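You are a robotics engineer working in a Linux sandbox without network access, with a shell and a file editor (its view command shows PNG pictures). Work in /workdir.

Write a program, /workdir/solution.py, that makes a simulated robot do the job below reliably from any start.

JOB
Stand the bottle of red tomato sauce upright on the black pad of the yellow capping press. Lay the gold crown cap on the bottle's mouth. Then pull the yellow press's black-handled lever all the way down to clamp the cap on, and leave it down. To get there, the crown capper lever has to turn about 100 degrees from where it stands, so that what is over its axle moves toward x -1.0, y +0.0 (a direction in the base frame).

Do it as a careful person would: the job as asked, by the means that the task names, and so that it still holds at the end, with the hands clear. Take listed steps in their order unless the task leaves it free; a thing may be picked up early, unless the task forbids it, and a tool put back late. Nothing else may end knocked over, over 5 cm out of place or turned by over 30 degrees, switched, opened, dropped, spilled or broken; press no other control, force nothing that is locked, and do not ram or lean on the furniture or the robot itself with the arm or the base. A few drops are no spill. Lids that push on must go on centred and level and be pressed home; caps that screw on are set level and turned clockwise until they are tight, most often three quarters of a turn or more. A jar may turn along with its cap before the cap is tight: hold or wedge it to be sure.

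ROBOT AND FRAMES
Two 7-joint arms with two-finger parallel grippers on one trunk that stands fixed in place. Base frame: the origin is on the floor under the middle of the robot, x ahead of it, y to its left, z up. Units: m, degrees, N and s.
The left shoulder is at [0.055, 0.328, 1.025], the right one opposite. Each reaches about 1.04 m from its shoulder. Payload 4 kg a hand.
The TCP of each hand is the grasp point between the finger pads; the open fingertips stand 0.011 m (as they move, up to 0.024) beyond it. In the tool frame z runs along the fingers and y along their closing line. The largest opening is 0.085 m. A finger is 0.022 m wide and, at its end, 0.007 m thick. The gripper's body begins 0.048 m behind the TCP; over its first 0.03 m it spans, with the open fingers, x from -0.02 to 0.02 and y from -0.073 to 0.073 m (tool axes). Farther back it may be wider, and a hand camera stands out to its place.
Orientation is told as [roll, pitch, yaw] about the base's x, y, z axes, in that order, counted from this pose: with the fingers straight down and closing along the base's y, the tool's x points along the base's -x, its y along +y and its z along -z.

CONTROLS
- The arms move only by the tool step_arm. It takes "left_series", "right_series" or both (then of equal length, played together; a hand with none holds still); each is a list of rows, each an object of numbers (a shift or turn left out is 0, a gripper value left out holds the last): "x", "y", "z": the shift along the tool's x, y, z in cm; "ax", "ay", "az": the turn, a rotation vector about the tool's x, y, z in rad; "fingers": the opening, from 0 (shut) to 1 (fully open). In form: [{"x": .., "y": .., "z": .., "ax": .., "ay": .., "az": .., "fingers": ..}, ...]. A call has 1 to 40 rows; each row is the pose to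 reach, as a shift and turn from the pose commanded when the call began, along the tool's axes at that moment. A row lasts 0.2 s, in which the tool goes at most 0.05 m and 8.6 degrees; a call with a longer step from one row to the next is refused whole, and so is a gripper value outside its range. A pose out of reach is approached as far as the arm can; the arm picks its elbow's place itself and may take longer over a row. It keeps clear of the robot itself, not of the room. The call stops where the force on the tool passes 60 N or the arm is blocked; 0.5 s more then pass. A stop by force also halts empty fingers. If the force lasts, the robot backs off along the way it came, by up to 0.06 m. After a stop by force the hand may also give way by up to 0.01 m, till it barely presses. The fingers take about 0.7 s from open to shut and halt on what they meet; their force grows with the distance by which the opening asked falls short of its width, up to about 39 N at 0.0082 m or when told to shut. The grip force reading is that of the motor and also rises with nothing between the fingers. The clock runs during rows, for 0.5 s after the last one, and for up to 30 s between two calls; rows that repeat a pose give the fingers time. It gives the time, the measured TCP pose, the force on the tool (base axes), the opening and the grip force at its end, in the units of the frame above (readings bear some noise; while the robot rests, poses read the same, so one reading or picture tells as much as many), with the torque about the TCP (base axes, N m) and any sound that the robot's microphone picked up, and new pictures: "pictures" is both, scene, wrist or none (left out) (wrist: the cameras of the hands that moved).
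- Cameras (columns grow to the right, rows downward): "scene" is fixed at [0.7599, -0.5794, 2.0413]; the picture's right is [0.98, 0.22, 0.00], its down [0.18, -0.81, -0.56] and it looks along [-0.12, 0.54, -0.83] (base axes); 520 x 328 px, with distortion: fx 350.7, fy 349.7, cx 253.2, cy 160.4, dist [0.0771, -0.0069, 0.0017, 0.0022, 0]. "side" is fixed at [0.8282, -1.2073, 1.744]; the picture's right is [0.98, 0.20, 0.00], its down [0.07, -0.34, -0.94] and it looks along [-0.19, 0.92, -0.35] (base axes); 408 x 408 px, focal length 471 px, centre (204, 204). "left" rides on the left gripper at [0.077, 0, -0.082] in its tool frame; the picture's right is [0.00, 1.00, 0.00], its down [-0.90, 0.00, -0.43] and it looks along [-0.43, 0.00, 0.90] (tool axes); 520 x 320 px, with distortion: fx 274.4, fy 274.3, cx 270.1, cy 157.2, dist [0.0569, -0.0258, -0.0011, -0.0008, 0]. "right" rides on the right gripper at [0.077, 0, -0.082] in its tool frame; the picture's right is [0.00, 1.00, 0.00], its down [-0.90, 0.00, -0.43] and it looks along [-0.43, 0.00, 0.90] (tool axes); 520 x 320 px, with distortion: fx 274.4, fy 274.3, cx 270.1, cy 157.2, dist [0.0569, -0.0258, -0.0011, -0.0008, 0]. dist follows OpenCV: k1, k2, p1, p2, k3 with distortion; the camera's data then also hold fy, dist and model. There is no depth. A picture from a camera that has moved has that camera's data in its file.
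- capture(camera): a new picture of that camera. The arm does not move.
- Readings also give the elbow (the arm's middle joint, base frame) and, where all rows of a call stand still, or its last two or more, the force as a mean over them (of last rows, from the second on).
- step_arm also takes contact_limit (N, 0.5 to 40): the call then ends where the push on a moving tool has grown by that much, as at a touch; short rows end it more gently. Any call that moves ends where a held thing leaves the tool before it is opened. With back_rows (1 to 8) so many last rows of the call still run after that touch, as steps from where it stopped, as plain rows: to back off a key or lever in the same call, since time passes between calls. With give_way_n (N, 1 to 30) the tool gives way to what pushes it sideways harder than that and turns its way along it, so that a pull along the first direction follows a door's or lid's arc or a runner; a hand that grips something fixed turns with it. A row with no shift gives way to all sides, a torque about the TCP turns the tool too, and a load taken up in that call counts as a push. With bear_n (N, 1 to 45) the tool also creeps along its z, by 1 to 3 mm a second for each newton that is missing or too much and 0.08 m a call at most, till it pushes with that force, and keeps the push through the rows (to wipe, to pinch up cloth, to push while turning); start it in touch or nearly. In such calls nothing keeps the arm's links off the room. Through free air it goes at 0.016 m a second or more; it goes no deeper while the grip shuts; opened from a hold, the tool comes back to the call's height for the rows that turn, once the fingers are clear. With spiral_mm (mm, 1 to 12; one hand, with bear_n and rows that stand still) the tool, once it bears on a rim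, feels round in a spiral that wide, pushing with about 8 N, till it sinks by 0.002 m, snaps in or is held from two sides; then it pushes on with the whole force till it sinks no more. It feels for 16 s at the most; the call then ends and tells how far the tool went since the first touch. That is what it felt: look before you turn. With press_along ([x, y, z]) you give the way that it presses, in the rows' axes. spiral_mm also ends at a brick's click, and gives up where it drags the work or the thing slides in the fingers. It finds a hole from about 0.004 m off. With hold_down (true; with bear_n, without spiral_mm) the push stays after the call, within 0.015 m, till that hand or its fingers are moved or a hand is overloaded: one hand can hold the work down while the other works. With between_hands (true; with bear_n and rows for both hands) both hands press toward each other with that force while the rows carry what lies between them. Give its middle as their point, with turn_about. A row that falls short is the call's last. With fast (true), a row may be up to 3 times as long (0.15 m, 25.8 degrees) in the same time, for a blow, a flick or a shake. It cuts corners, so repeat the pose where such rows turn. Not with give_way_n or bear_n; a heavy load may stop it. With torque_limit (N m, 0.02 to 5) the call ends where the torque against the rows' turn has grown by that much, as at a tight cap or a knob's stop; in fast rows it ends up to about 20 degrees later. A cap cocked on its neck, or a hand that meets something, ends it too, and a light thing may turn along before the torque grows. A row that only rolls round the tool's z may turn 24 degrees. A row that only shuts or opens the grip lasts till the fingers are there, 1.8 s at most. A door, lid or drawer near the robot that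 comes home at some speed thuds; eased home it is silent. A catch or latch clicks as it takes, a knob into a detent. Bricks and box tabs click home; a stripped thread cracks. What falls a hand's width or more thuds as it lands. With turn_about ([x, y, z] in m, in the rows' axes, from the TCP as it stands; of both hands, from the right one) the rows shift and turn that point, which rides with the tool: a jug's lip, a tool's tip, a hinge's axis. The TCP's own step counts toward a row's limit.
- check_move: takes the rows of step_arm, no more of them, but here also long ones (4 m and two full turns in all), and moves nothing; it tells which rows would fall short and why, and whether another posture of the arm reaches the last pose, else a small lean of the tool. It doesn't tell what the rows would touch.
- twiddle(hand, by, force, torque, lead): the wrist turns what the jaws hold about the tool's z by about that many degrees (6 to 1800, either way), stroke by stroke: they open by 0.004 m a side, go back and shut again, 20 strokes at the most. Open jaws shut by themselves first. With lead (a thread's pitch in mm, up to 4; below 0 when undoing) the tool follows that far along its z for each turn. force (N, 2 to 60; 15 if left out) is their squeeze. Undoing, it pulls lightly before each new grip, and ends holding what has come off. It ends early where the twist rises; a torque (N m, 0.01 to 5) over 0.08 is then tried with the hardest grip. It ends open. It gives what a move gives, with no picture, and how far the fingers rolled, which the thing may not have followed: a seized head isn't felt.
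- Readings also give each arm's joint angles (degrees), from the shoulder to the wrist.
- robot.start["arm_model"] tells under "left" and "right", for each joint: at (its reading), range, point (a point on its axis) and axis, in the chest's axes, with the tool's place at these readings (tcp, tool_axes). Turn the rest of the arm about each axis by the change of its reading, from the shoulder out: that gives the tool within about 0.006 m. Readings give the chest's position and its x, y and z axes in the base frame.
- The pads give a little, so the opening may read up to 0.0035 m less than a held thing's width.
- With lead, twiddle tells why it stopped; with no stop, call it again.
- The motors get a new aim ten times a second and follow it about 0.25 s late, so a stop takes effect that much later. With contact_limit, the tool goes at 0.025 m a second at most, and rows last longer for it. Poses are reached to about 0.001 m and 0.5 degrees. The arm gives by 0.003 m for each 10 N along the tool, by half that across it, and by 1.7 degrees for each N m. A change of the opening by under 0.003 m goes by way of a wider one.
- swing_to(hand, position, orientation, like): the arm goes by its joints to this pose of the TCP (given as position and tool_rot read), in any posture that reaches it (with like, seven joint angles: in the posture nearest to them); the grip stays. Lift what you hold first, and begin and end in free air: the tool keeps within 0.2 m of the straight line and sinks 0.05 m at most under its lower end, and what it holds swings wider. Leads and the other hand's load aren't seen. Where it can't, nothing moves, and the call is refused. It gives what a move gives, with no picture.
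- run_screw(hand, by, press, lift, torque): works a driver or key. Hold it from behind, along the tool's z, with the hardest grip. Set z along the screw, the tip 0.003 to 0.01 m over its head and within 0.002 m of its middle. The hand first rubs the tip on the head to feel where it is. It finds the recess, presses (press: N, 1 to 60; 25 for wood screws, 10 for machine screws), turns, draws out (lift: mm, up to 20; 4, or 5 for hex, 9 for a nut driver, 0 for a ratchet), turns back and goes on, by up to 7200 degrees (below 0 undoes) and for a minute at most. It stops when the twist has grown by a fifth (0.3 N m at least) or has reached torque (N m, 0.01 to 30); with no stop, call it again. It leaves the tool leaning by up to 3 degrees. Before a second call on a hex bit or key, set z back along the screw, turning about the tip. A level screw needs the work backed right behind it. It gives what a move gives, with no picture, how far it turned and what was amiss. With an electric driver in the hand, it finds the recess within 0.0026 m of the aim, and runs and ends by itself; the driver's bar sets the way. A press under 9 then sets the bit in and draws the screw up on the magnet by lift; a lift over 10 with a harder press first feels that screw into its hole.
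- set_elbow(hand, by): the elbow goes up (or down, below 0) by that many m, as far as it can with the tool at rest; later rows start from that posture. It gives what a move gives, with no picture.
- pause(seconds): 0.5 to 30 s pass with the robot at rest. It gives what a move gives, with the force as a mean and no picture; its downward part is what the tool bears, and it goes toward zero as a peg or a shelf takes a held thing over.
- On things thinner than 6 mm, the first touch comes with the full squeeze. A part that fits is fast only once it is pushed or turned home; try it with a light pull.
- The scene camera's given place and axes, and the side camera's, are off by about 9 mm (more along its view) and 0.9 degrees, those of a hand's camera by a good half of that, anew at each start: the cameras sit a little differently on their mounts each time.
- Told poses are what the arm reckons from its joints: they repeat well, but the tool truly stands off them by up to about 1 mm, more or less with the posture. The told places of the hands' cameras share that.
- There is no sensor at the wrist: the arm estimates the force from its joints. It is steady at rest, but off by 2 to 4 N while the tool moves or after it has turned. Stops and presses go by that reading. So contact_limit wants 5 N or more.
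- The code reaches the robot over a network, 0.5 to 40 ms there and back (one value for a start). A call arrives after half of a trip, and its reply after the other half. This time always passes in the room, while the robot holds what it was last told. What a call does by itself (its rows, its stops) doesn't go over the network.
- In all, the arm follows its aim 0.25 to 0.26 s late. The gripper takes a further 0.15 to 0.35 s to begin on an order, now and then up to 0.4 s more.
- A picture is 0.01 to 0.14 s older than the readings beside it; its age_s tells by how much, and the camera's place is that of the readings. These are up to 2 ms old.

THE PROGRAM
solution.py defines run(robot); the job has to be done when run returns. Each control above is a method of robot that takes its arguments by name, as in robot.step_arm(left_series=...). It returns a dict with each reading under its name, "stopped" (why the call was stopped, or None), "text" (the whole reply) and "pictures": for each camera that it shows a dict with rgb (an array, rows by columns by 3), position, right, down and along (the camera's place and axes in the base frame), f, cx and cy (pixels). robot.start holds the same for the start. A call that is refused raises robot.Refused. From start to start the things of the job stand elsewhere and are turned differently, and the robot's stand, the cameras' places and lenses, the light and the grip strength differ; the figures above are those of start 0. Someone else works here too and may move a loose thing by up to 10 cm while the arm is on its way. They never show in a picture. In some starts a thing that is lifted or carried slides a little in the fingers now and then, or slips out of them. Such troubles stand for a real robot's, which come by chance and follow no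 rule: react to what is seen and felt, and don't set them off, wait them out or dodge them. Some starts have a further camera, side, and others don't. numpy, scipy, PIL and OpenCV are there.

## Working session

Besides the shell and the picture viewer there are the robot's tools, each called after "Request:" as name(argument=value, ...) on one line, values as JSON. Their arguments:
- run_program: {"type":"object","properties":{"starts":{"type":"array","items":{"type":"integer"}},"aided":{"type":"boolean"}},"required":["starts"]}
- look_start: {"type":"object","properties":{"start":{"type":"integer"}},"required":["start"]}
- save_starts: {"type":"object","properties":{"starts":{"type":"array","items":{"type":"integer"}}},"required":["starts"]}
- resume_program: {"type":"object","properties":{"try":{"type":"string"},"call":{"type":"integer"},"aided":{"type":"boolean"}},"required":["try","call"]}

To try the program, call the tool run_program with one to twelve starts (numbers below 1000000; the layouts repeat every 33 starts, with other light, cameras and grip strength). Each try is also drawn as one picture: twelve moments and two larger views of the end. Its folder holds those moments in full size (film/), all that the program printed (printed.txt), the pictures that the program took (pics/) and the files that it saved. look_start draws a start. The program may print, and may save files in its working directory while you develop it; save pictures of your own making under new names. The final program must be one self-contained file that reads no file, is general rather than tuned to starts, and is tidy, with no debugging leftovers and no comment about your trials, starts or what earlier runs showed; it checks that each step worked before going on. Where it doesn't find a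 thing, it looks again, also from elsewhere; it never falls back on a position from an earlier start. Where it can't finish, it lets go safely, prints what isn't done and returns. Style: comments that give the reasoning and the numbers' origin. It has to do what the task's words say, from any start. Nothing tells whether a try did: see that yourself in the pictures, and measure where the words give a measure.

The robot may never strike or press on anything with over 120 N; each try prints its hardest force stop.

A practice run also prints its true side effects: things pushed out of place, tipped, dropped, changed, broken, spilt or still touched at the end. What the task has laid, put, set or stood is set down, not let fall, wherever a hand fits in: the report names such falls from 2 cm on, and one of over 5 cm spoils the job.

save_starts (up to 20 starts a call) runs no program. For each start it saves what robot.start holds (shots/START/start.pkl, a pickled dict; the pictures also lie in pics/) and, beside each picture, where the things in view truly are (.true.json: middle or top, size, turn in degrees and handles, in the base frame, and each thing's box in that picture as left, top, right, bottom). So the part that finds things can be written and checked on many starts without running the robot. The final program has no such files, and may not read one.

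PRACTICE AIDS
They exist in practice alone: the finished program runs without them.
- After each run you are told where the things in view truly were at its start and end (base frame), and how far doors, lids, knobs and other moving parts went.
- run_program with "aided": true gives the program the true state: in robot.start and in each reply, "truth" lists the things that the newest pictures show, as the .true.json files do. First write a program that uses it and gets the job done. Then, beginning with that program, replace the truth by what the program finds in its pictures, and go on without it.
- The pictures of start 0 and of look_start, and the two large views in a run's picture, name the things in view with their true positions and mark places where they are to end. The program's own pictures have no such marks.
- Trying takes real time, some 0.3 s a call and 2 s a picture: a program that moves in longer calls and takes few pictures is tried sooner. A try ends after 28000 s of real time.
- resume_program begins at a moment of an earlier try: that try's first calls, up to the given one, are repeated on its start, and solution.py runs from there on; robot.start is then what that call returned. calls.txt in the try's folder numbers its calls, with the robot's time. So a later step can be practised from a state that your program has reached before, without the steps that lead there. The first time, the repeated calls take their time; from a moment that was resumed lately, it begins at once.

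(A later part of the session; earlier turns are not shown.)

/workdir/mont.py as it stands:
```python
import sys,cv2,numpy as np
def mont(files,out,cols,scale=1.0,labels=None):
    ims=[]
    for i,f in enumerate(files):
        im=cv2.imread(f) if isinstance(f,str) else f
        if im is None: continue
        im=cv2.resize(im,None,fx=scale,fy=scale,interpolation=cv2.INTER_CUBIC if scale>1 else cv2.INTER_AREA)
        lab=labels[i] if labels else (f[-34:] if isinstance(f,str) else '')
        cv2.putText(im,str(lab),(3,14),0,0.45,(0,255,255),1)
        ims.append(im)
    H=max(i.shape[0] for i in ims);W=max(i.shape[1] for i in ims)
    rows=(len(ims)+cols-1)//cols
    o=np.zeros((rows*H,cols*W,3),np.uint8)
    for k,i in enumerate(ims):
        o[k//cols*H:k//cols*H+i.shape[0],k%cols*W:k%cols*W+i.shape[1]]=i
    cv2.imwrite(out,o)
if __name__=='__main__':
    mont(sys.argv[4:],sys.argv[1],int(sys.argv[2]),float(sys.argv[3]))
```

Request:
run_program(starts=[0], aided=true)

```text
start 0: the program ran to its end; ended at 180 s after 154 calls; force stops 0; side effects: none; picture: runs/007_start0/film.png
truly, at the start (base frame, m): sauce bottle middle [0.773, -0.282, 0.97], turned -47.0 degrees; capper bottle stand top [0.786, -0.09, 0.87], turned -90.0 degrees; crown cap middle [0.693, 0.232, 0.863], turned 123.0 degrees; first sauce bottle mouth top [0.773, -0.282, 1.08], turned -47.0 degrees; crown capper lever middle [0.84, -0.134, 1.407], turned to 0.0 degrees (shut 0.0, open 105.0); preserve jar middle [0.321, 0.766, 1.17], turned 2.0 degrees
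truly, at the end (base frame, m): sauce bottle middle [0.786, -0.09, 0.98], turned -47.0 degrees; crown cap middle [0.672, 0.064, 0.863], turned 67.0 degrees; first sauce bottle mouth top [0.786, -0.09, 1.09], turned -47.0 degrees; crown capper lever middle [0.649, -0.134, 1.251], turned to 101.8 degrees (shut 0.0, open 105.0); crown capper ram middle [0.786, -0.09, 1.157], slid to 0.0853 (shut 0.0, open 0.088); preserve jar middle [0.321, 0.766, 1.17], turned 2.0 degrees; bottle corker ram middle [0.786, 0.17, 1.398], slid to 0.0 (shut 0.0, open 0.1)
truly, parts that move: crown capper lever turns from 0 (shut) to 105 (open) degrees: 0 at the start, 0 to 101.8 on the way, 101.8 at the end; crown capper ram slides from 0 (shut) to 88 (open) mm: 0 at the start, 0 to 85.3 on the way, 85.3 at the end; bottling bench cap drawer slides from 0 (shut) to 234 (open) mm: 0 at the start, 0 to 0 on the way, 0 at the end; left balance pan slides from 0 (shut) to 20 (open) mm: 0 at the start, 0 to 0 on the way, 0 at the end; bottling bench cork drawer slides from 0 (shut) to 234 (open) mm: 0 at the start, 0 to 0 on the way, 0 at the end; bottle corker ram slides from 0 (shut) to 100 (open) mm: 0 at the start, 0 to 0 on the way, 0 at the end; bottle corker lever turns from 0 (shut) to 105 (open) degrees: 0 at the start, 0 to 0 on the way, 0 at the end
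] [([0.786, -0.09, 0.98], 0), ([0.672, 0.064, 0.863], 180), ([0.839, -0.134, 1.407], 0.1)]
l20 [ 0.7725 -0.1345  1.4897] 0.0291 38.8 [1.1, -0.4, 1.1] [([0.786, -0.09, 0.98], 0), ([0.672, 0.064, 0.863], 180), ([0.786, -0.134, 1.409], 19.3)]
l40 [ 0.6928 -0.1343  1.4648] 0.0291 38.9 [1.9, 0.6, 2.9] [([0.786, -0.09, 0.98], 0), ([0.672, 0.064, 0.863], 180), ([0.736, -0.134, 1.393], 38.6)]
lopen [ 0.6937 -0.1344  1.4626] 0.0506 0.0 [1.9, 0.3, 0.0] [([0.786, -0.09, 0.98], 0), ([0.672, 0.064, 0.863], 180), ([0.735, -0.134, 1.392], 38.8)]
l60 [ 0.6266 -0.1342  1.4122] 0.0291 38.5 [-0.6, -0.7, 0.4] [([0.786, -0.09, 0.98], 0), ([0.672, 0.064, 0.863], 180), ([0.692, -0.134, 1.36], 58.3)]
l80 [ 0.5804 -0.1345  1.3433] 0.0291 38.8 [-6.1, -0.2, 5.4] [([0.786, -0.09, 0.98], 0), ([0.672, 0.064, 0.863], 180), ([0.663, -0.134, 1.316], 77.3)]
lopen [ 0.5808 -0.1343  1.343 ] 0.0506 0.1 [2.2, 1.2, 1.3] [([0.786, -0.09, 0.98], 0), ([0.672, 0.064, 0.863], 180), ([0.663, -0.134, 1.316], 77.6)]
l85 [ 0.5739 -0.1343  1.3255] 0.0291 38.9 [-3.1, 0.7, 3.6] [([0.786, -0.09, 0.98], 0), ([0.672, 0.064, 0.863], 180), ([0.659, -0.134, 1.305], 81.9)]
l90 [ 0.568  -0.1345  1.306 ] 0.0291 39.0 [-5.1, -0.7, 3.6] [([0.786, -0.09, 0.98], 0), ([0.672, 0.064, 0.863], 180), ([0.655, -0.134, 1.293], 86.5)]
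l92.5 [ 0.5659 -0.1344  1.2958] 0.0291 38.5 [-8.8, -2.2, 4.8] [([0.786, -0.09, 0.98], 0), ([0.672, 0.064, 0.863], 180), ([0.653, -0.134, 1.286], 89.0)]
l95 [ 0.5636 -0.1343  1.284 ] 0.0291 39.1 [-9.7, -3.2, 3.1] [([0.786, -0.09, 0.98], 0), ([0.672, 0.064, 0.863], 180), ([0.652, -0.134, 1.279], 91.6)]
l97.5 [ 0.5621 -0.1342  1.2734] 0.0291 39.0 [-10.3, -2.9, 3.5] [([0.786, -0.09, 0.98], 0), ([0.672, 0.064, 0.863], 180), ([0.651, -0.134, 1.272], 94.0)]
l100 [ 0.5612 -0.1343  1.2625] 0.0291 38.9 [-11.7, -3.8, 3.1] [([0.786, -0.09, 0.98], 0), ([0.672, 0.064, 0.863], 180), ([0.65, -0.134, 1.265], 96.5)]
l102.5 [ 0.5602 -0.1342  1.2513] 0.0291 38.3 [-13.5, -5.1, 0.6] [([0.786, -0.09, 0.98], 0), ([0.672, 0.064, 0.863], 180), ([0.65, -0.134, 1.258], 99.0)]
l105 [ 0.5603 -0.1343  1.2397] 0.0291 38.7 [-13.3, -3.9, -0.1] [([0.786, -0.09, 0.98], 0), ([0.672, 0.064, 0.863], 180), ([0.649, -0.134, 1.251], 101.7)]
lopen [ 0.5605 -0.1343  1.2386] 0.0704 0.2 [3.6, 0.1, -0.6] [([0.786, -0.09, 0.98], 0), ([0.672, 0.064, 0.863], 180), ([0.649, -0.134, 1.251], 101.8)]
lback [ 0.4909 -0.1337  1.2576] 0.0704 0.0 [3.2, -2.3, -0.9] [([0.786, -0.09, 0.98], 0), ([0.672, 0.064, 0.863], 180), ([0.649, -0.134, 1.251], 101.8)]
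```

```bash
cd /workdir; for d in $(ls -d runs/* | tail -1); do echo $d; grep -v '^swing' $d/printed.txt | head -32; done
```

```text
runs/007_start0
plan 0.08 [(0.73, 'right', 0), (0.48, 'left', 0)]
pre [ 0.6794 -0.248   0.9901] 0.0851 0.0 [0.4, -0.2, 2.9] [([0.773, -0.282, 0.97], 0)]
at [ 0.7732 -0.2817  0.9602] 0.0851 0.1 [0.4, 0.6, 0.8] [([0.773, -0.282, 0.97], 0)]
lifted [ 0.7735 -0.2824  0.9895] 0.0614 38.2 [0.3, -0.1, -5.2] [([0.774, -0.282, 1.0], 0)]
lifted [ 0.7737 -0.2824  0.99  ] 0.0614 37.7 [0.2, -0.3, -5.3] [([0.774, -0.282, 1.0], 0)]
over [ 0.7863 -0.0906  0.9894] 0.0614 37.7 [1.4, -0.5, -3.6] [([0.786, -0.09, 0.999], 0)]
stopped right stopped in row 11 (right hand): the force on the tool changed by as much as was asked; the commanded pose now lies on the row's line, as far along as the tool got [-0.0001 -0.0001  0.0101] [ 1.3  1.7 -3.7] [-122.8  -59.3 -135.1   78.9 -115.3  -24.  -119.6]
down [ 0.7859 -0.0901  0.9701] 0.0614 38.2 [0.7, 1.4, -4.6] [([0.786, -0.09, 0.98], 0)]
open [ 0.7859 -0.0901  0.9702] 0.0848 0.1 [-0.6, 1.8, -0.6] [([0.786, -0.09, 0.98], 0)]
back [ 0.6919 -0.0557  1.0006] 0.0848 0.1 [-1.6, 0.1, -2.5] [([0.786, -0.09, 0.98], 0)]
plan 0.14 [(0.83, 'right', 2), (0.62, 'left', 0)]
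cat [0.6848 0.229  0.8848] 0.0499 0.0 [0.2, 0.3, 0.7] [([0.786, -0.09, 0.98], 0), ([0.693, 0.232, 0.863], 0)]
stopped right stopped in row 12 (right hand): the held thing left the tool; the commanded pose is now the measured one [-0.0035  0.0839 -0.0499] [ 3.6 -1.  -1.6] [-11.2  52.8 -84.4  81.7 -90.5 -62.8 -58. ]
cv [ 0.6991 -0.0365  1.0744] 0.0 31.4 [2.2, -1.2, -1.9] [([0.786, -0.09, 0.98], 0), ([0.672, 0.064, 0.863], 180)]
cover [ 0.7771 -0.0905  1.1231] 0.0 31.1 [3.4, 0.1, -2.0] [([0.786, -0.09, 0.98], 0), ([0.672, 0.064, 0.863], 180)]
cover [ 0.8914 -0.243   1.1225] 0.0 31.4 [0.8, -0.7, -2.9] [([0.786, -0.09, 0.98], 0), ([0.672, 0.064, 0.863], 180)]
cdown [ 0.8916 -0.2442  1.1132] 0.0 31.5 [1.1, 0.2, -2.2] [([0.786, -0.09, 0.98], 0), ([0.672, 0.064, 0.863], 180)]
cdown [ 0.8915 -0.2439  1.1116] 0.0 31.1 [1.5, 1.0, -2.6] [([0.786, -0.09, 0.98], 0), ([0.672, 0.064, 0.863], 180)]
cdown [ 0.8917 -0.2442  1.1105] 0.0 30.8 [1.0, 0.9, -2.7] [([0.786, -0.09, 0.98], 0), ([0.672, 0.064, 0.863], 180)]
cdown [ 0.8913 -0.2436  1.1081] 0.0 30.6 [0.4, 0.8, -2.0] [([0.786, -0.09, 0.98], 0), ([0.672, 0.064, 0.863], 180)]
cdown [ 0.8914 -0.2437  1.1073] 0.0 30.9 [0.7, 1.1, -2.0] [([0.786, -0.09, 0.98], 0), ([0.672, 0.064, 0.863], 180)]
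cdown [ 0.8913 -0.244   1.1052] 0.0 31.5 [0.6, 1.0, -2.8] [([0.786, -0.09, 0.98], 0), ([0.672, 0.064, 0.863], 180)]
cdown [ 0.8913 -0.2438  1.1044] 0.0 31.3 [0.8, 0.8, -2.9] [([0.786, -0.09, 0.98], 0), ([0.672, 0.064, 0.863], 180)]
cdown [ 0.8916 -0.2446  1.1021] 0.0 31.1 [0.4, 1.2, -1.7] [([0.786, -0.09, 0.98], 0), ([0.672, 0.064, 0.863], 180)]
copen [ 0.8915 -0.2444  1.1022] 0.0499 0.1 [0.7, 1.0, -1.6] [([0.786, -0.09, 0.98], 0), ([0.672, 0.064, 0.863], 180)]
cback [ 0.7021 -0.1185  1.1227] 0.0499 0.1 [2.9, -2.1, -0.6] [([0.786, -0.09, 0.98], 0), ([0.672, 0.064, 0.863], 180)]
plan 0.08 [(0.26, 'right', 3)]
(0, 90, 75)
lpre [ 0.776  -0.1341  1.4874] 0.0701 0.1 [4.3, 0.9, 0.5] [([0.786, -0.09, 0.98], 0), ([0.672, 0.064, 0.863], 180), ([0.84, -0.134, 1.407], 0.0)]
lgrip [ 0.8556 -0.1344  1.4871] 0.0291 38.9 [4.3, -2.2, 1.4] [([0.786, -0.09, 0.98], 0), ([0.672, 0.064, 0.863], 180), ([0.839, -0.134, 1.407], 0.1)]
l20 [ 0.7725 -0.1345  1.4897] 0.0291 38.8 [1.1, -0.4, 1.1] [([0.786, -0.09, 0.98], 0), ([0.672, 0.064, 0.863], 180), ([0.786, -0.134, 1.409], 19.3)]
l40 [ 0.6928 -0.1343  1.4648] 0.0291 38.9 [1.9, 0.6, 2.9] [([0.786, -0.09, 0.98], 0), ([0.672, 0.064, 0.863], 180), ([0.736, -0.134, 1.393], 38.6)]
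```

Request:
run_program(starts=[18,20], aided=true)

```text
start 18: the program ran to its end; ended at 179 s after 153 calls; force stops 0; side effects: none; picture: runs/008_start18/film.png
truly, at the start (base frame, m): sauce bottle middle [0.65, -0.222, 0.97], turned 127.0 degrees; capper bottle stand top [0.736, -0.04, 0.87], turned -90.0 degrees; crown cap middle [0.701, 0.133, 0.863], turned 15.0 degrees; first sauce bottle mouth top [0.65, -0.222, 1.08], turned 127.0 degrees; crown capper lever middle [0.79, -0.084, 1.407], turned to 0.0 degrees (shut 0.0, open 105.0); brass weight middle [0.686, -0.5, 0.891], turned -90.0 degrees
truly, at the end (base frame, m): sauce bottle middle [0.735, -0.04, 0.98], turned 126.0 degrees; capper bottle stand top [0.736, -0.04, 0.87], turned -90.0 degrees; crown cap middle [0.701, 0.133, 0.863], turned 15.0 degrees; first sauce bottle mouth top [0.735, -0.04, 1.09], turned 126.0 degrees; crown capper lever middle [0.599, -0.084, 1.251], turned to 101.7 degrees (shut 0.0, open 105.0); crown capper ram middle [0.736, -0.04, 1.157], slid to 0.0852 (shut 0.0, open 0.088); bottle corker ram middle [0.736, 0.22, 1.398], slid to 0.0 (shut 0.0, open 0.1)
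truly, parts that move: crown capper lever turns from 0 (shut) to 105 (open) degrees: 0 at the start, 0 to 101.7 on the way, 101.7 at the end; crown capper ram slides from 0 (shut) to 88 (open) mm: 0 at the start, 0 to 85.2 on the way, 85.2 at the end; bottle corker ram slides from 0 (shut) to 100 (open) mm: 0 at the start, 0 to 0 on the way, 0 at the end; bottling bench cap drawer slides from 0 (shut) to 234 (open) mm: 0 at the start, 0 to 0 on the way, 0 at the end; bottling bench cork drawer slides from 0 (shut) to 234 (open) mm: 0 at the start, 0 to 0 on the way, 0 at the end; left balance pan slides from 0 (shut) to 20 (open) mm: 0 at the start, 0 to 0 on the way, 0 at the end; bottle corker lever turns from 0 (shut) to 105 (open) degrees: 0 at the start, 0 to 0 on the way, 0 at the end
29.4 [-1.2, 0.3, -0.8] [([0.735, -0.04, 0.98], 0), ([0.701, 0.133, 0.863], 0), ([0.789, -0.084, 1.407], 0.0)]
l20 [ 0.722  -0.0841  1.4898] 0.0291 28.9 [-2.4, -0.6, 4.2] [([0.735, -0.04, 0.98], 0), ([0.701, 0.133, 0.863], 0), ([0.737, -0.084, 1.409], 19.0)]
l40 [ 0.6415 -0.084   1.4659] 0.0291 28.6 [-2.9, -2.2, 4.9] [([0.735, -0.04, 0.98], 0), ([0.701, 0.133, 0.863], 0), ([0.687, -0.084, 1.393], 38.1)]
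lopen [ 0.641  -0.0842  1.4654] 0.0496 0.0 [-1.7, -2.1, 0.3] [([0.735, -0.04, 0.98], 0), ([0.701, 0.133, 0.863], 0), ([0.687, -0.084, 1.393], 38.2)]
l60 [ 0.5736 -0.0842  1.417 ] 0.0291 28.7 [-8.7, -2.9, 6.6] [([0.735, -0.04, 0.98], 0), ([0.701, 0.133, 0.863], 0), ([0.644, -0.084, 1.362], 57.2)]
l80 [ 0.5258 -0.0841  1.3477] 0.0291 28.5 [-16.0, -6.7, 6.6] [([0.735, -0.04, 0.98], 0), ([0.701, 0.133, 0.863], 0), ([0.614, -0.084, 1.318], 76.5)]
lopen [ 0.5253 -0.0841  1.3468] 0.0499 0.1 [0.0, -0.9, -0.8] [([0.735, -0.04, 0.98], 0), ([0.701, 0.133, 0.863], 0), ([0.614, -0.084, 1.318], 76.7)]
l85 [ 0.5184 -0.0841  1.3281] 0.0291 28.3 [-21.0, -6.8, 6.3] [([0.735, -0.04, 0.98], 0), ([0.701, 0.133, 0.863], 0), ([0.609, -0.084, 1.306], 81.2)]
l90 [ 0.5131 -0.0842  1.3067] 0.0291 28.3 [-20.1, -7.7, 5.4] [([0.735, -0.04, 0.98], 0), ([0.701, 0.133, 0.863], 0), ([0.605, -0.084, 1.293], 86.1)]
l92.5 [ 0.5122 -0.0842  1.295 ] 0.0291 28.1 [-18.3, -7.4, 2.3] [([0.735, -0.04, 0.98], 0), ([0.701, 0.133, 0.863], 0), ([0.603, -0.084, 1.286], 88.7)]
l95 [ 0.5106 -0.0844  1.284 ] 0.0291 29.0 [-20.1, -7.0, 3.5] [([0.735, -0.04, 0.98], 0), ([0.701, 0.133, 0.863], 0), ([0.602, -0.084, 1.279], 91.3)]
l97.5 [ 0.5099 -0.0843  1.2724] 0.0291 29.1 [-19.4, -6.1, 1.1] [([0.735, -0.04, 0.98], 0), ([0.701, 0.133, 0.863], 0), ([0.601, -0.084, 1.272], 94.0)]
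l100 [ 0.5098 -0.0842  1.2615] 0.0291 28.7 [-18.6, -6.7, 0.8] [([0.735, -0.04, 0.98], 0), ([0.701, 0.133, 0.863], 0), ([0.6, -0.084, 1.265], 96.5)]
l102.5 [ 0.5101 -0.0841  1.2508] 0.0291 28.6 [-17.8, -5.6, -0.4] [([0.735, -0.04, 0.98], 0), ([0.701, 0.133, 0.863], 0), ([0.6, -0.084, 1.258], 99.1)]
l105 [ 0.5109 -0.084   1.2396] 0.0291 28.6 [-16.8, -5.2, 1.6] [([0.735, -0.04, 0.98], 0), ([0.701, 0.133, 0.863], 0), ([0.599, -0.084, 1.251], 101.6)]
lopen [ 0.5113 -0.0843  1.2385] 0.0701 0.1 [-1.5, -0.4, 1.9] [([0.735, -0.04, 0.98], 0), ([0.701, 0.133, 0.863], 0), ([0.599, -0.084, 1.251], 101.7)]
lback [ 0.4488 -0.0848  1.2775] 0.0701 0.1 [-1.3, -0.9, 0.5] [([0.735, -0.04, 0.98], 0), ([0.701, 0.133, 0.863], 0), ([0.599, -0.084, 1.251], 101.7)]

start 20: the program ran to its end; ended at 149 s after 134 calls; force stops 0; side effects: none; picture: runs/008_start20/film.png
truly, at the start (base frame, m): sauce bottle middle [0.661, 0.313, 0.97], turned -50.0 degrees; capper bottle stand top [0.686, 0.56, 0.87], turned -90.0 degrees; crown cap middle [0.659, 0.7, 0.863], turned -86.0 degrees; first sauce bottle mouth top [0.661, 0.313, 1.08], turned -50.0 degrees; crown capper lever middle [0.74, 0.516, 1.407], turned to 0.0 degrees (shut 0.0, open 105.0); soap block middle [0.626, -0.26, 0.879], turned -10.0 degrees; crown capper ram middle [0.686, 0.56, 1.243], slid to 0.0 (shut 0.0, open 0.088); brass weight middle [0.636, 0.1, 0.891], turned -90.0 degrees
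truly, at the end (base frame, m): sauce bottle middle [0.687, 0.561, 0.98], turned -50.0 degrees; capper bottle stand top [0.686, 0.56, 0.87], turned -90.0 degrees; crown cap middle [-29.2, 38.45, -99.997], turned -87.0 degrees; first sauce bottle mouth top [0.687, 0.561, 1.09], turned -50.0 degrees; crown capper lever middle [0.549, 0.516, 1.25], turned to 102.1 degrees (shut 0.0, open 105.0); crown capper ram middle [0.686, 0.56, 1.157], slid to 0.0856 (shut 0.0, open 0.088); soap block middle [0.626, -0.26, 0.879], turned -10.0 degrees; bottle corker ram middle [0.686, 0.82, 1.398], slid to 0.0 (shut 0.0, open 0.1)
truly, parts that move: crown capper lever turns from 0 (shut) to 105 (open) degrees: 0 at the start, 0 to 102.1 on the way, 102.1 at the end; crown capper ram slides from 0 (shut) to 88 (open) mm: 0 at the start, 0 to 85.6 on the way, 85.6 at the end; bottling bench cap drawer slides from 0 (shut) to 234 (open) mm: 0 at the start, 0 to 0 on the way, 0 at the end; left balance pan slides from 0 (shut) to 20 (open) mm: 0 at the start, 0 to 0 on the way, 0 at the end; bottling bench label drawer slides from 0 (shut) to 234 (open) mm: 0 at the start, 0 to 0 on the way, 0 at the end; bottle corker ram slides from 0 (shut) to 100 (open) mm: 0 at the start, 0 to 0 on the way, 0 at the end; bottling bench cork drawer slides from 0 (shut) to 234 (open) mm: 0 at the start, 0 to 0 on the way, 0 at the end; bottle corker lever turns from 0 (shut) to 105 (open) degrees: 0 at the start, 0 to 0 on the way, 0 at the end
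0), ([0.74, 0.516, 1.407], 0.0)]
lgrip [0.7547 0.5157 1.4881] 0.0293 32.7 [1.3, -1.4, -0.8] [([0.687, 0.561, 0.98], 0), ([0.687, 0.561, 1.093], 0), ([0.74, 0.516, 1.407], 0.0)]
l20 [0.6722 0.5158 1.491 ] 0.0293 32.7 [2.2, -2.5, 2.1] [([0.687, 0.561, 0.98], 0), ([0.687, 0.561, 1.093], 0), ([0.687, 0.516, 1.409], 18.9)]
l40 [0.5922 0.5158 1.4668] 0.0293 32.9 [-1.0, -3.6, 4.5] [([0.687, 0.561, 0.98], 0), ([0.687, 0.561, 1.093], 0), ([0.637, 0.516, 1.393], 38.0)]
lopen [0.5924 0.5152 1.4655] 0.0504 0.0 [1.1, -2.3, -1.5] [([0.687, 0.561, 0.98], 0), ([0.687, 0.561, 1.093], 0), ([0.637, 0.516, 1.393], 38.1)]
l60 [0.5249 0.5158 1.4171] 0.0293 32.8 [-7.5, 1.0, 7.4] [([0.687, 0.561, 0.98], 0), ([0.687, 0.561, 1.093], 0), ([0.595, 0.516, 1.362], 57.1)]
l80 [0.4773 0.5158 1.3469] 0.0293 33.1 [-16.0, -2.6, 9.4] [([0.687, 0.561, 0.98], 0), ([0.687, 0.561, 1.093], 0), ([0.564, 0.516, 1.318], 76.5)]
lopen [0.4767 0.5156 1.3452] 0.0504 0.2 [-0.6, 0.3, 0.5] [([0.687, 0.561, 0.98], 0), ([0.687, 0.561, 1.093], 0), ([0.564, 0.516, 1.317], 76.9)]
l85 [0.4692 0.5159 1.3265] 0.0293 32.4 [-21.1, -3.7, 7.8] [([0.687, 0.561, 0.98], 0), ([0.687, 0.561, 1.093], 0), ([0.559, 0.516, 1.306], 81.5)]
l90 [0.4635 0.5158 1.3058] 0.0293 32.5 [-22.1, -4.6, 7.3] [([0.687, 0.561, 0.98], 0), ([0.687, 0.561, 1.093], 0), ([0.555, 0.516, 1.293], 86.4)]
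l92.5 [0.4612 0.5157 1.2946] 0.0293 33.3 [-20.7, -4.1, 2.8] [([0.687, 0.561, 0.98], 0), ([0.687, 0.561, 1.093], 0), ([0.553, 0.516, 1.286], 89.0)]
l95 [0.4598 0.5157 1.2832] 0.0293 32.0 [-22.3, -4.5, 3.5] [([0.687, 0.561, 0.98], 0), ([0.687, 0.561, 1.093], 0), ([0.552, 0.516, 1.279], 91.5)]
l97.5 [0.459  0.5158 1.2719] 0.0293 32.6 [-22.0, -6.0, 3.9] [([0.687, 0.561, 0.98], 0), ([0.687, 0.561, 1.093], 0), ([0.551, 0.516, 1.272], 94.2)]
l100 [0.4593 0.5157 1.2615] 0.0293 32.7 [-21.7, -5.3, 1.7] [([0.687, 0.561, 0.98], 0), ([0.687, 0.561, 1.093], 0), ([0.55, 0.516, 1.265], 96.6)]
l102.5 [0.4597 0.5158 1.2595] 0.0293 32.7 [-18.8, -4.1, 17.8] [([0.687, 0.561, 0.98], 0), ([0.687, 0.561, 1.093], 0), ([0.55, 0.516, 1.264], 96.9)]
l105 [0.4602 0.5156 1.2369] 0.0293 32.3 [-19.1, -3.7, 0.0] [([0.687, 0.561, 0.98], 0), ([-29.2, 38.45, -99.997], 0), ([0.549, 0.516, 1.25], 102.1)]
lopen [0.4604 0.5156 1.2367] 0.07 0.1 [1.0, 0.3, -0.4] [([0.687, 0.561, 0.98], 0), ([-29.2, 38.45, -99.997], 0), ([0.549, 0.516, 1.25], 102.1)]
lback [0.3991 0.5154 1.2776] 0.07 0.0 [1.2, -2.3, -0.5] [([0.687, 0.561, 0.98], 0), ([-29.2, 38.45, -99.997], 0), ([0.549, 0.516, 1.25], 102.1)]
```

```bash
cd /workdir; for d in $(ls -d runs/* | tail -2); do echo $d; grep -v '^swing' $d/printed.txt | head -26; done
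```

```text
runs/008_start18
plan 0.07 [(0.24, 'left', 0), (0.13, 'right', 0)]
pre [ 0.5561 -0.1878  0.9896] 0.0851 0.0 [0.8, 1.4, 1.2] [([0.65, -0.222, 0.97], 0)]
at [ 0.6504 -0.2224  0.96  ] 0.0851 0.0 [0.2, -0.4, -0.3] [([0.65, -0.222, 0.97], 0)]
lifted [ 0.651  -0.2209  0.9937] 0.0614 28.7 [1.1, 1.9, 2.5] [([0.65, -0.221, 0.97], 0)]
lifted [ 0.6502 -0.2223  1.0215] 0.0614 29.0 [0.3, -0.8, -5.8] [([0.649, -0.222, 0.997], 0)]
over [ 0.7362 -0.0403  1.02  ] 0.0614 28.6 [-1.0, -0.1, -3.9] [([0.735, -0.04, 0.997], 0)]
stopped left stopped in row 9 (left hand): the force on the tool changed by as much as was asked; the commanded pose now lies on the row's line, as far along as the tool got [ 0.0005 -0.0003  0.0135] [ 0.4  1.8 -1.9] [  29.4   41.3   -6.6   97.2  -28.5  -32.3 -156.1]
down [ 0.7365 -0.0403  1.0035] 0.0614 27.9 [1.1, 1.7, -3.2] [([0.735, -0.04, 0.98], 0)]
open [ 0.7359 -0.0405  1.0039] 0.0848 0.0 [-0.7, 1.5, -0.5] [([0.735, -0.04, 0.98], 0)]
back [ 0.6414 -0.0062  1.0342] 0.0848 0.0 [-0.8, -0.5, -0.8] [([0.735, -0.04, 0.98], 0)]
plan 0.1 [(0.84, 'right', 2), (0.8, 'left', 0)]
stopped right stopped in row 7 (right hand): the force on the tool changed by as much as was asked; the commanded pose now lies on the row's line, as far along as the tool got [-0.0001 -0.0002  0.0086] [-0.8 -0.4  1.7] [-110.   -66.9 -110.9   75.4  -83.7   35.5 -149.2]
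cat [0.6927 0.1298 0.8934] 0.0506 0.0 [-0.5, 0.0, 0.6] [([0.735, -0.04, 0.98], 0), ([0.701, 0.133, 0.863], 0)]
cv [ 0.6542 -0.0702  1.1252] 0.0 21.2 [-1.3, 0.5, 0.3] [([0.735, -0.04, 0.98], 0), ([0.701, 0.133, 0.863], 0)]
cover [ 0.73   -0.0418  1.1236] 0.0 20.7 [-0.9, 0.4, -1.5] [([0.735, -0.04, 0.98], 0), ([0.701, 0.133, 0.863], 0)]
cover [ 0.7645 -0.2141  1.1249] 0.0 21.8 [0.2, -2.0, -0.2] [([0.735, -0.04, 0.98], 0), ([0.701, 0.133, 0.863], 0)]
cdown [ 0.7646 -0.2147  1.115 ] 0.0 21.3 [-2.1, -1.5, 1.5] [([0.735, -0.04, 0.98], 0), ([0.701, 0.133, 0.863], 0)]
cdown [ 0.7649 -0.2148  1.1136] 0.0 21.5 [-1.7, -1.8, 1.2] [([0.735, -0.04, 0.98], 0), ([0.701, 0.133, 0.863], 0)]
cdown [ 0.7649 -0.2152  1.1115] 0.0 21.3 [-2.3, -1.5, 0.4] [([0.735, -0.04, 0.98], 0), ([0.701, 0.133, 0.863], 0)]
cdown [ 0.7646 -0.2152  1.1105] 0.0 21.1 [-2.4, -1.7, -0.5] [([0.735, -0.04, 0.98], 0), ([0.701, 0.133, 0.863], 0)]
cdown [ 0.7647 -0.2152  1.1092] 0.0 21.0 [-2.6, -1.6, -0.5] [([0.735, -0.04, 0.98], 0), ([0.701, 0.133, 0.863], 0)]
cdown [ 0.7647 -0.2154  1.107 ] 0.0 21.1 [-1.2, -1.5, -0.3] [([0.735, -0.04, 0.98], 0), ([0.701, 0.133, 0.863], 0)]
cdown [ 0.7649 -0.2153  1.1061] 0.0 21.3 [-0.5, -0.8, -0.2] [([0.735, -0.04, 0.98], 0), ([0.701, 0.133, 0.863], 0)]
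cdown [ 0.7646 -0.2153  1.104 ] 0.0 20.8 [-0.1, -1.5, 0.2] [([0.735, -0.04, 0.98], 0), ([0.701, 0.133, 0.863], 0)]
copen [ 0.7645 -0.2155  1.1041] 0.0506 0.1 [-0.3, -1.6, 0.3] [([0.735, -0.04, 0.98], 0), ([0.701, 0.133, 0.863], 0)]
cback [ 0.6554 -0.0704  1.1246] 0.0506 0.0 [-0.3, 0.4, 0.4] [([0.735, -0.04, 0.98], 0), ([0.701, 0.133, 0.863], 0)]
runs/008_start20
plan 0.04 [(0.07, 'left', 2)]
pre [0.5664 0.2786 0.9897] 0.0853 0.1 [-0.2, -0.5, 1.9] [([0.661, 0.313, 0.97], 0)]
at [0.6607 0.3132 0.9595] 0.0853 0.1 [-0.8, 0.0, 0.4] [([0.661, 0.313, 0.97], 0)]
lifted [0.661  0.3128 0.9896] 0.0608 32.7 [0.3, -0.2, -4.2] [([0.662, 0.313, 1.0], 0)]
lifted [0.661  0.3129 0.9895] 0.0608 33.2 [1.1, -0.5, -4.6] [([0.662, 0.313, 1.0], 0)]
over [0.6857 0.5604 0.9901] 0.0608 32.4 [0.1, -0.1, -4.5] [([0.686, 0.561, 1.0], 0)]
stopped left stopped in row 10 (left hand): the force on the tool changed by as much as was asked; the commanded pose now lies on the row's line, as far along as the tool got [0.0001 0.0002 0.01  ] [ 0.5  0.1 -3.7] [-155.7  -84.   -82.6  118.4 -149.7   77.   -98.6]
down [0.6861 0.5602 0.97  ] 0.0608 32.5 [0.6, 0.1, -4.4] [([0.687, 0.561, 0.98], 0)]
open [0.6861 0.5603 0.9701] 0.0848 0.1 [1.3, 0.8, -0.3] [([0.687, 0.561, 0.98], 0)]
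back [0.5924 0.5255 1.    ] 0.0848 0.0 [1.0, 0.4, 1.2] [([0.687, 0.561, 0.98], 0)]
plan 0.05 [(0.81, 'left', 0)]
cat [0.6511 0.703  0.885 ] 0.05 0.1 [1.1, 2.0, 0.3] [([0.687, 0.561, 0.98], 0), ([0.659, 0.7, 0.863], 0)]
cv [0.6025 0.5907 1.1241] 0.0308 32.8 [-0.7, 0.4, -0.4] [([0.687, 0.561, 0.98], 0), ([0.611, 0.588, 1.102], 0)]
cover [0.6782 0.5631 1.1243] 0.0308 33.0 [-0.2, 1.1, -2.3] [([0.687, 0.561, 0.98], 0), ([0.686, 0.56, 1.102], 0)]
cover [0.679  0.5639 1.1247] 0.0308 33.0 [-0.1, 0.7, -1.9] [([0.687, 0.561, 0.98], 0), ([0.687, 0.561, 1.103], 0)]
cdown [0.6792 0.5639 1.1152] 0.0308 33.0 [0.0, -0.2, 0.3] [([0.687, 0.561, 0.98], 0), ([0.688, 0.561, 1.093], 0)]
cdown [0.6792 0.564  1.1151] 0.0308 32.9 [-0.2, -0.1, 2.3] [([0.687, 0.561, 0.98], 0), ([0.688, 0.561, 1.093], 0)]
cdown [0.6792 0.564  1.1151] 0.0308 32.9 [-0.2, -0.3, 3.8] [([0.687, 0.561, 0.98], 0), ([0.688, 0.561, 1.093], 0)]
cdown [0.6792 0.564  1.1151] 0.0308 32.8 [-0.5, 0.2, 6.0] [([0.687, 0.561, 0.98], 0), ([0.688, 0.561, 1.093], 0)]
copen [0.679  0.564  1.1151] 0.0504 0.1 [-0.3, -0.4, -1.3] [([0.687, 0.561, 0.98], 0), ([0.687, 0.561, 1.093], 0)]
cback [0.6023 0.5902 1.1241] 0.0508 0.1 [-0.3, 1.1, -1.5] [([0.687, 0.561, 0.98], 0), ([0.687, 0.561, 1.093], 0)]
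plan 0.06 [(0.84, 'left', 0)]
(0, 80, 60)
lpre [0.6773 0.5155 1.5006] 0.0704 0.0 [0.6, -0.7, -1.2] [([0.687, 0.561, 0.98], 0), ([0.687, 0.561, 1.093], 0), ([0.74, 0.516, 1.407], 0.0)]
lgrip [0.7547 0.5157 1.4881] 0.0293 32.7 [1.3, -1.4, -0.8] [([0.687, 0.561, 0.98], 0), ([0.687, 0.561, 1.093], 0), ([0.74, 0.516, 1.407], 0.0)]
l20 [0.6722 0.5158 1.491 ] 0.0293 32.7 [2.2, -2.5, 2.1] [([0.687, 0.561, 0.98], 0), ([0.687, 0.561, 1.093], 0), ([0.687, 0.516, 1.409], 18.9)]
```

```bash
cd /workdir; python3 - <<'E'
import pickle,sys
from mont import mont
P=pickle.load(open('runs/008_start20/pics.pkl','rb'))
sel=[0,2,4,7,8,10,11,15,16,17,18,len(P)-1]
mont([P[i][4]['rgb'][...,::-1].copy() for i in sel],'v/m1.png',4,0.95,[P[i][0] for i in sel])
E
```

```text
(no output)
```

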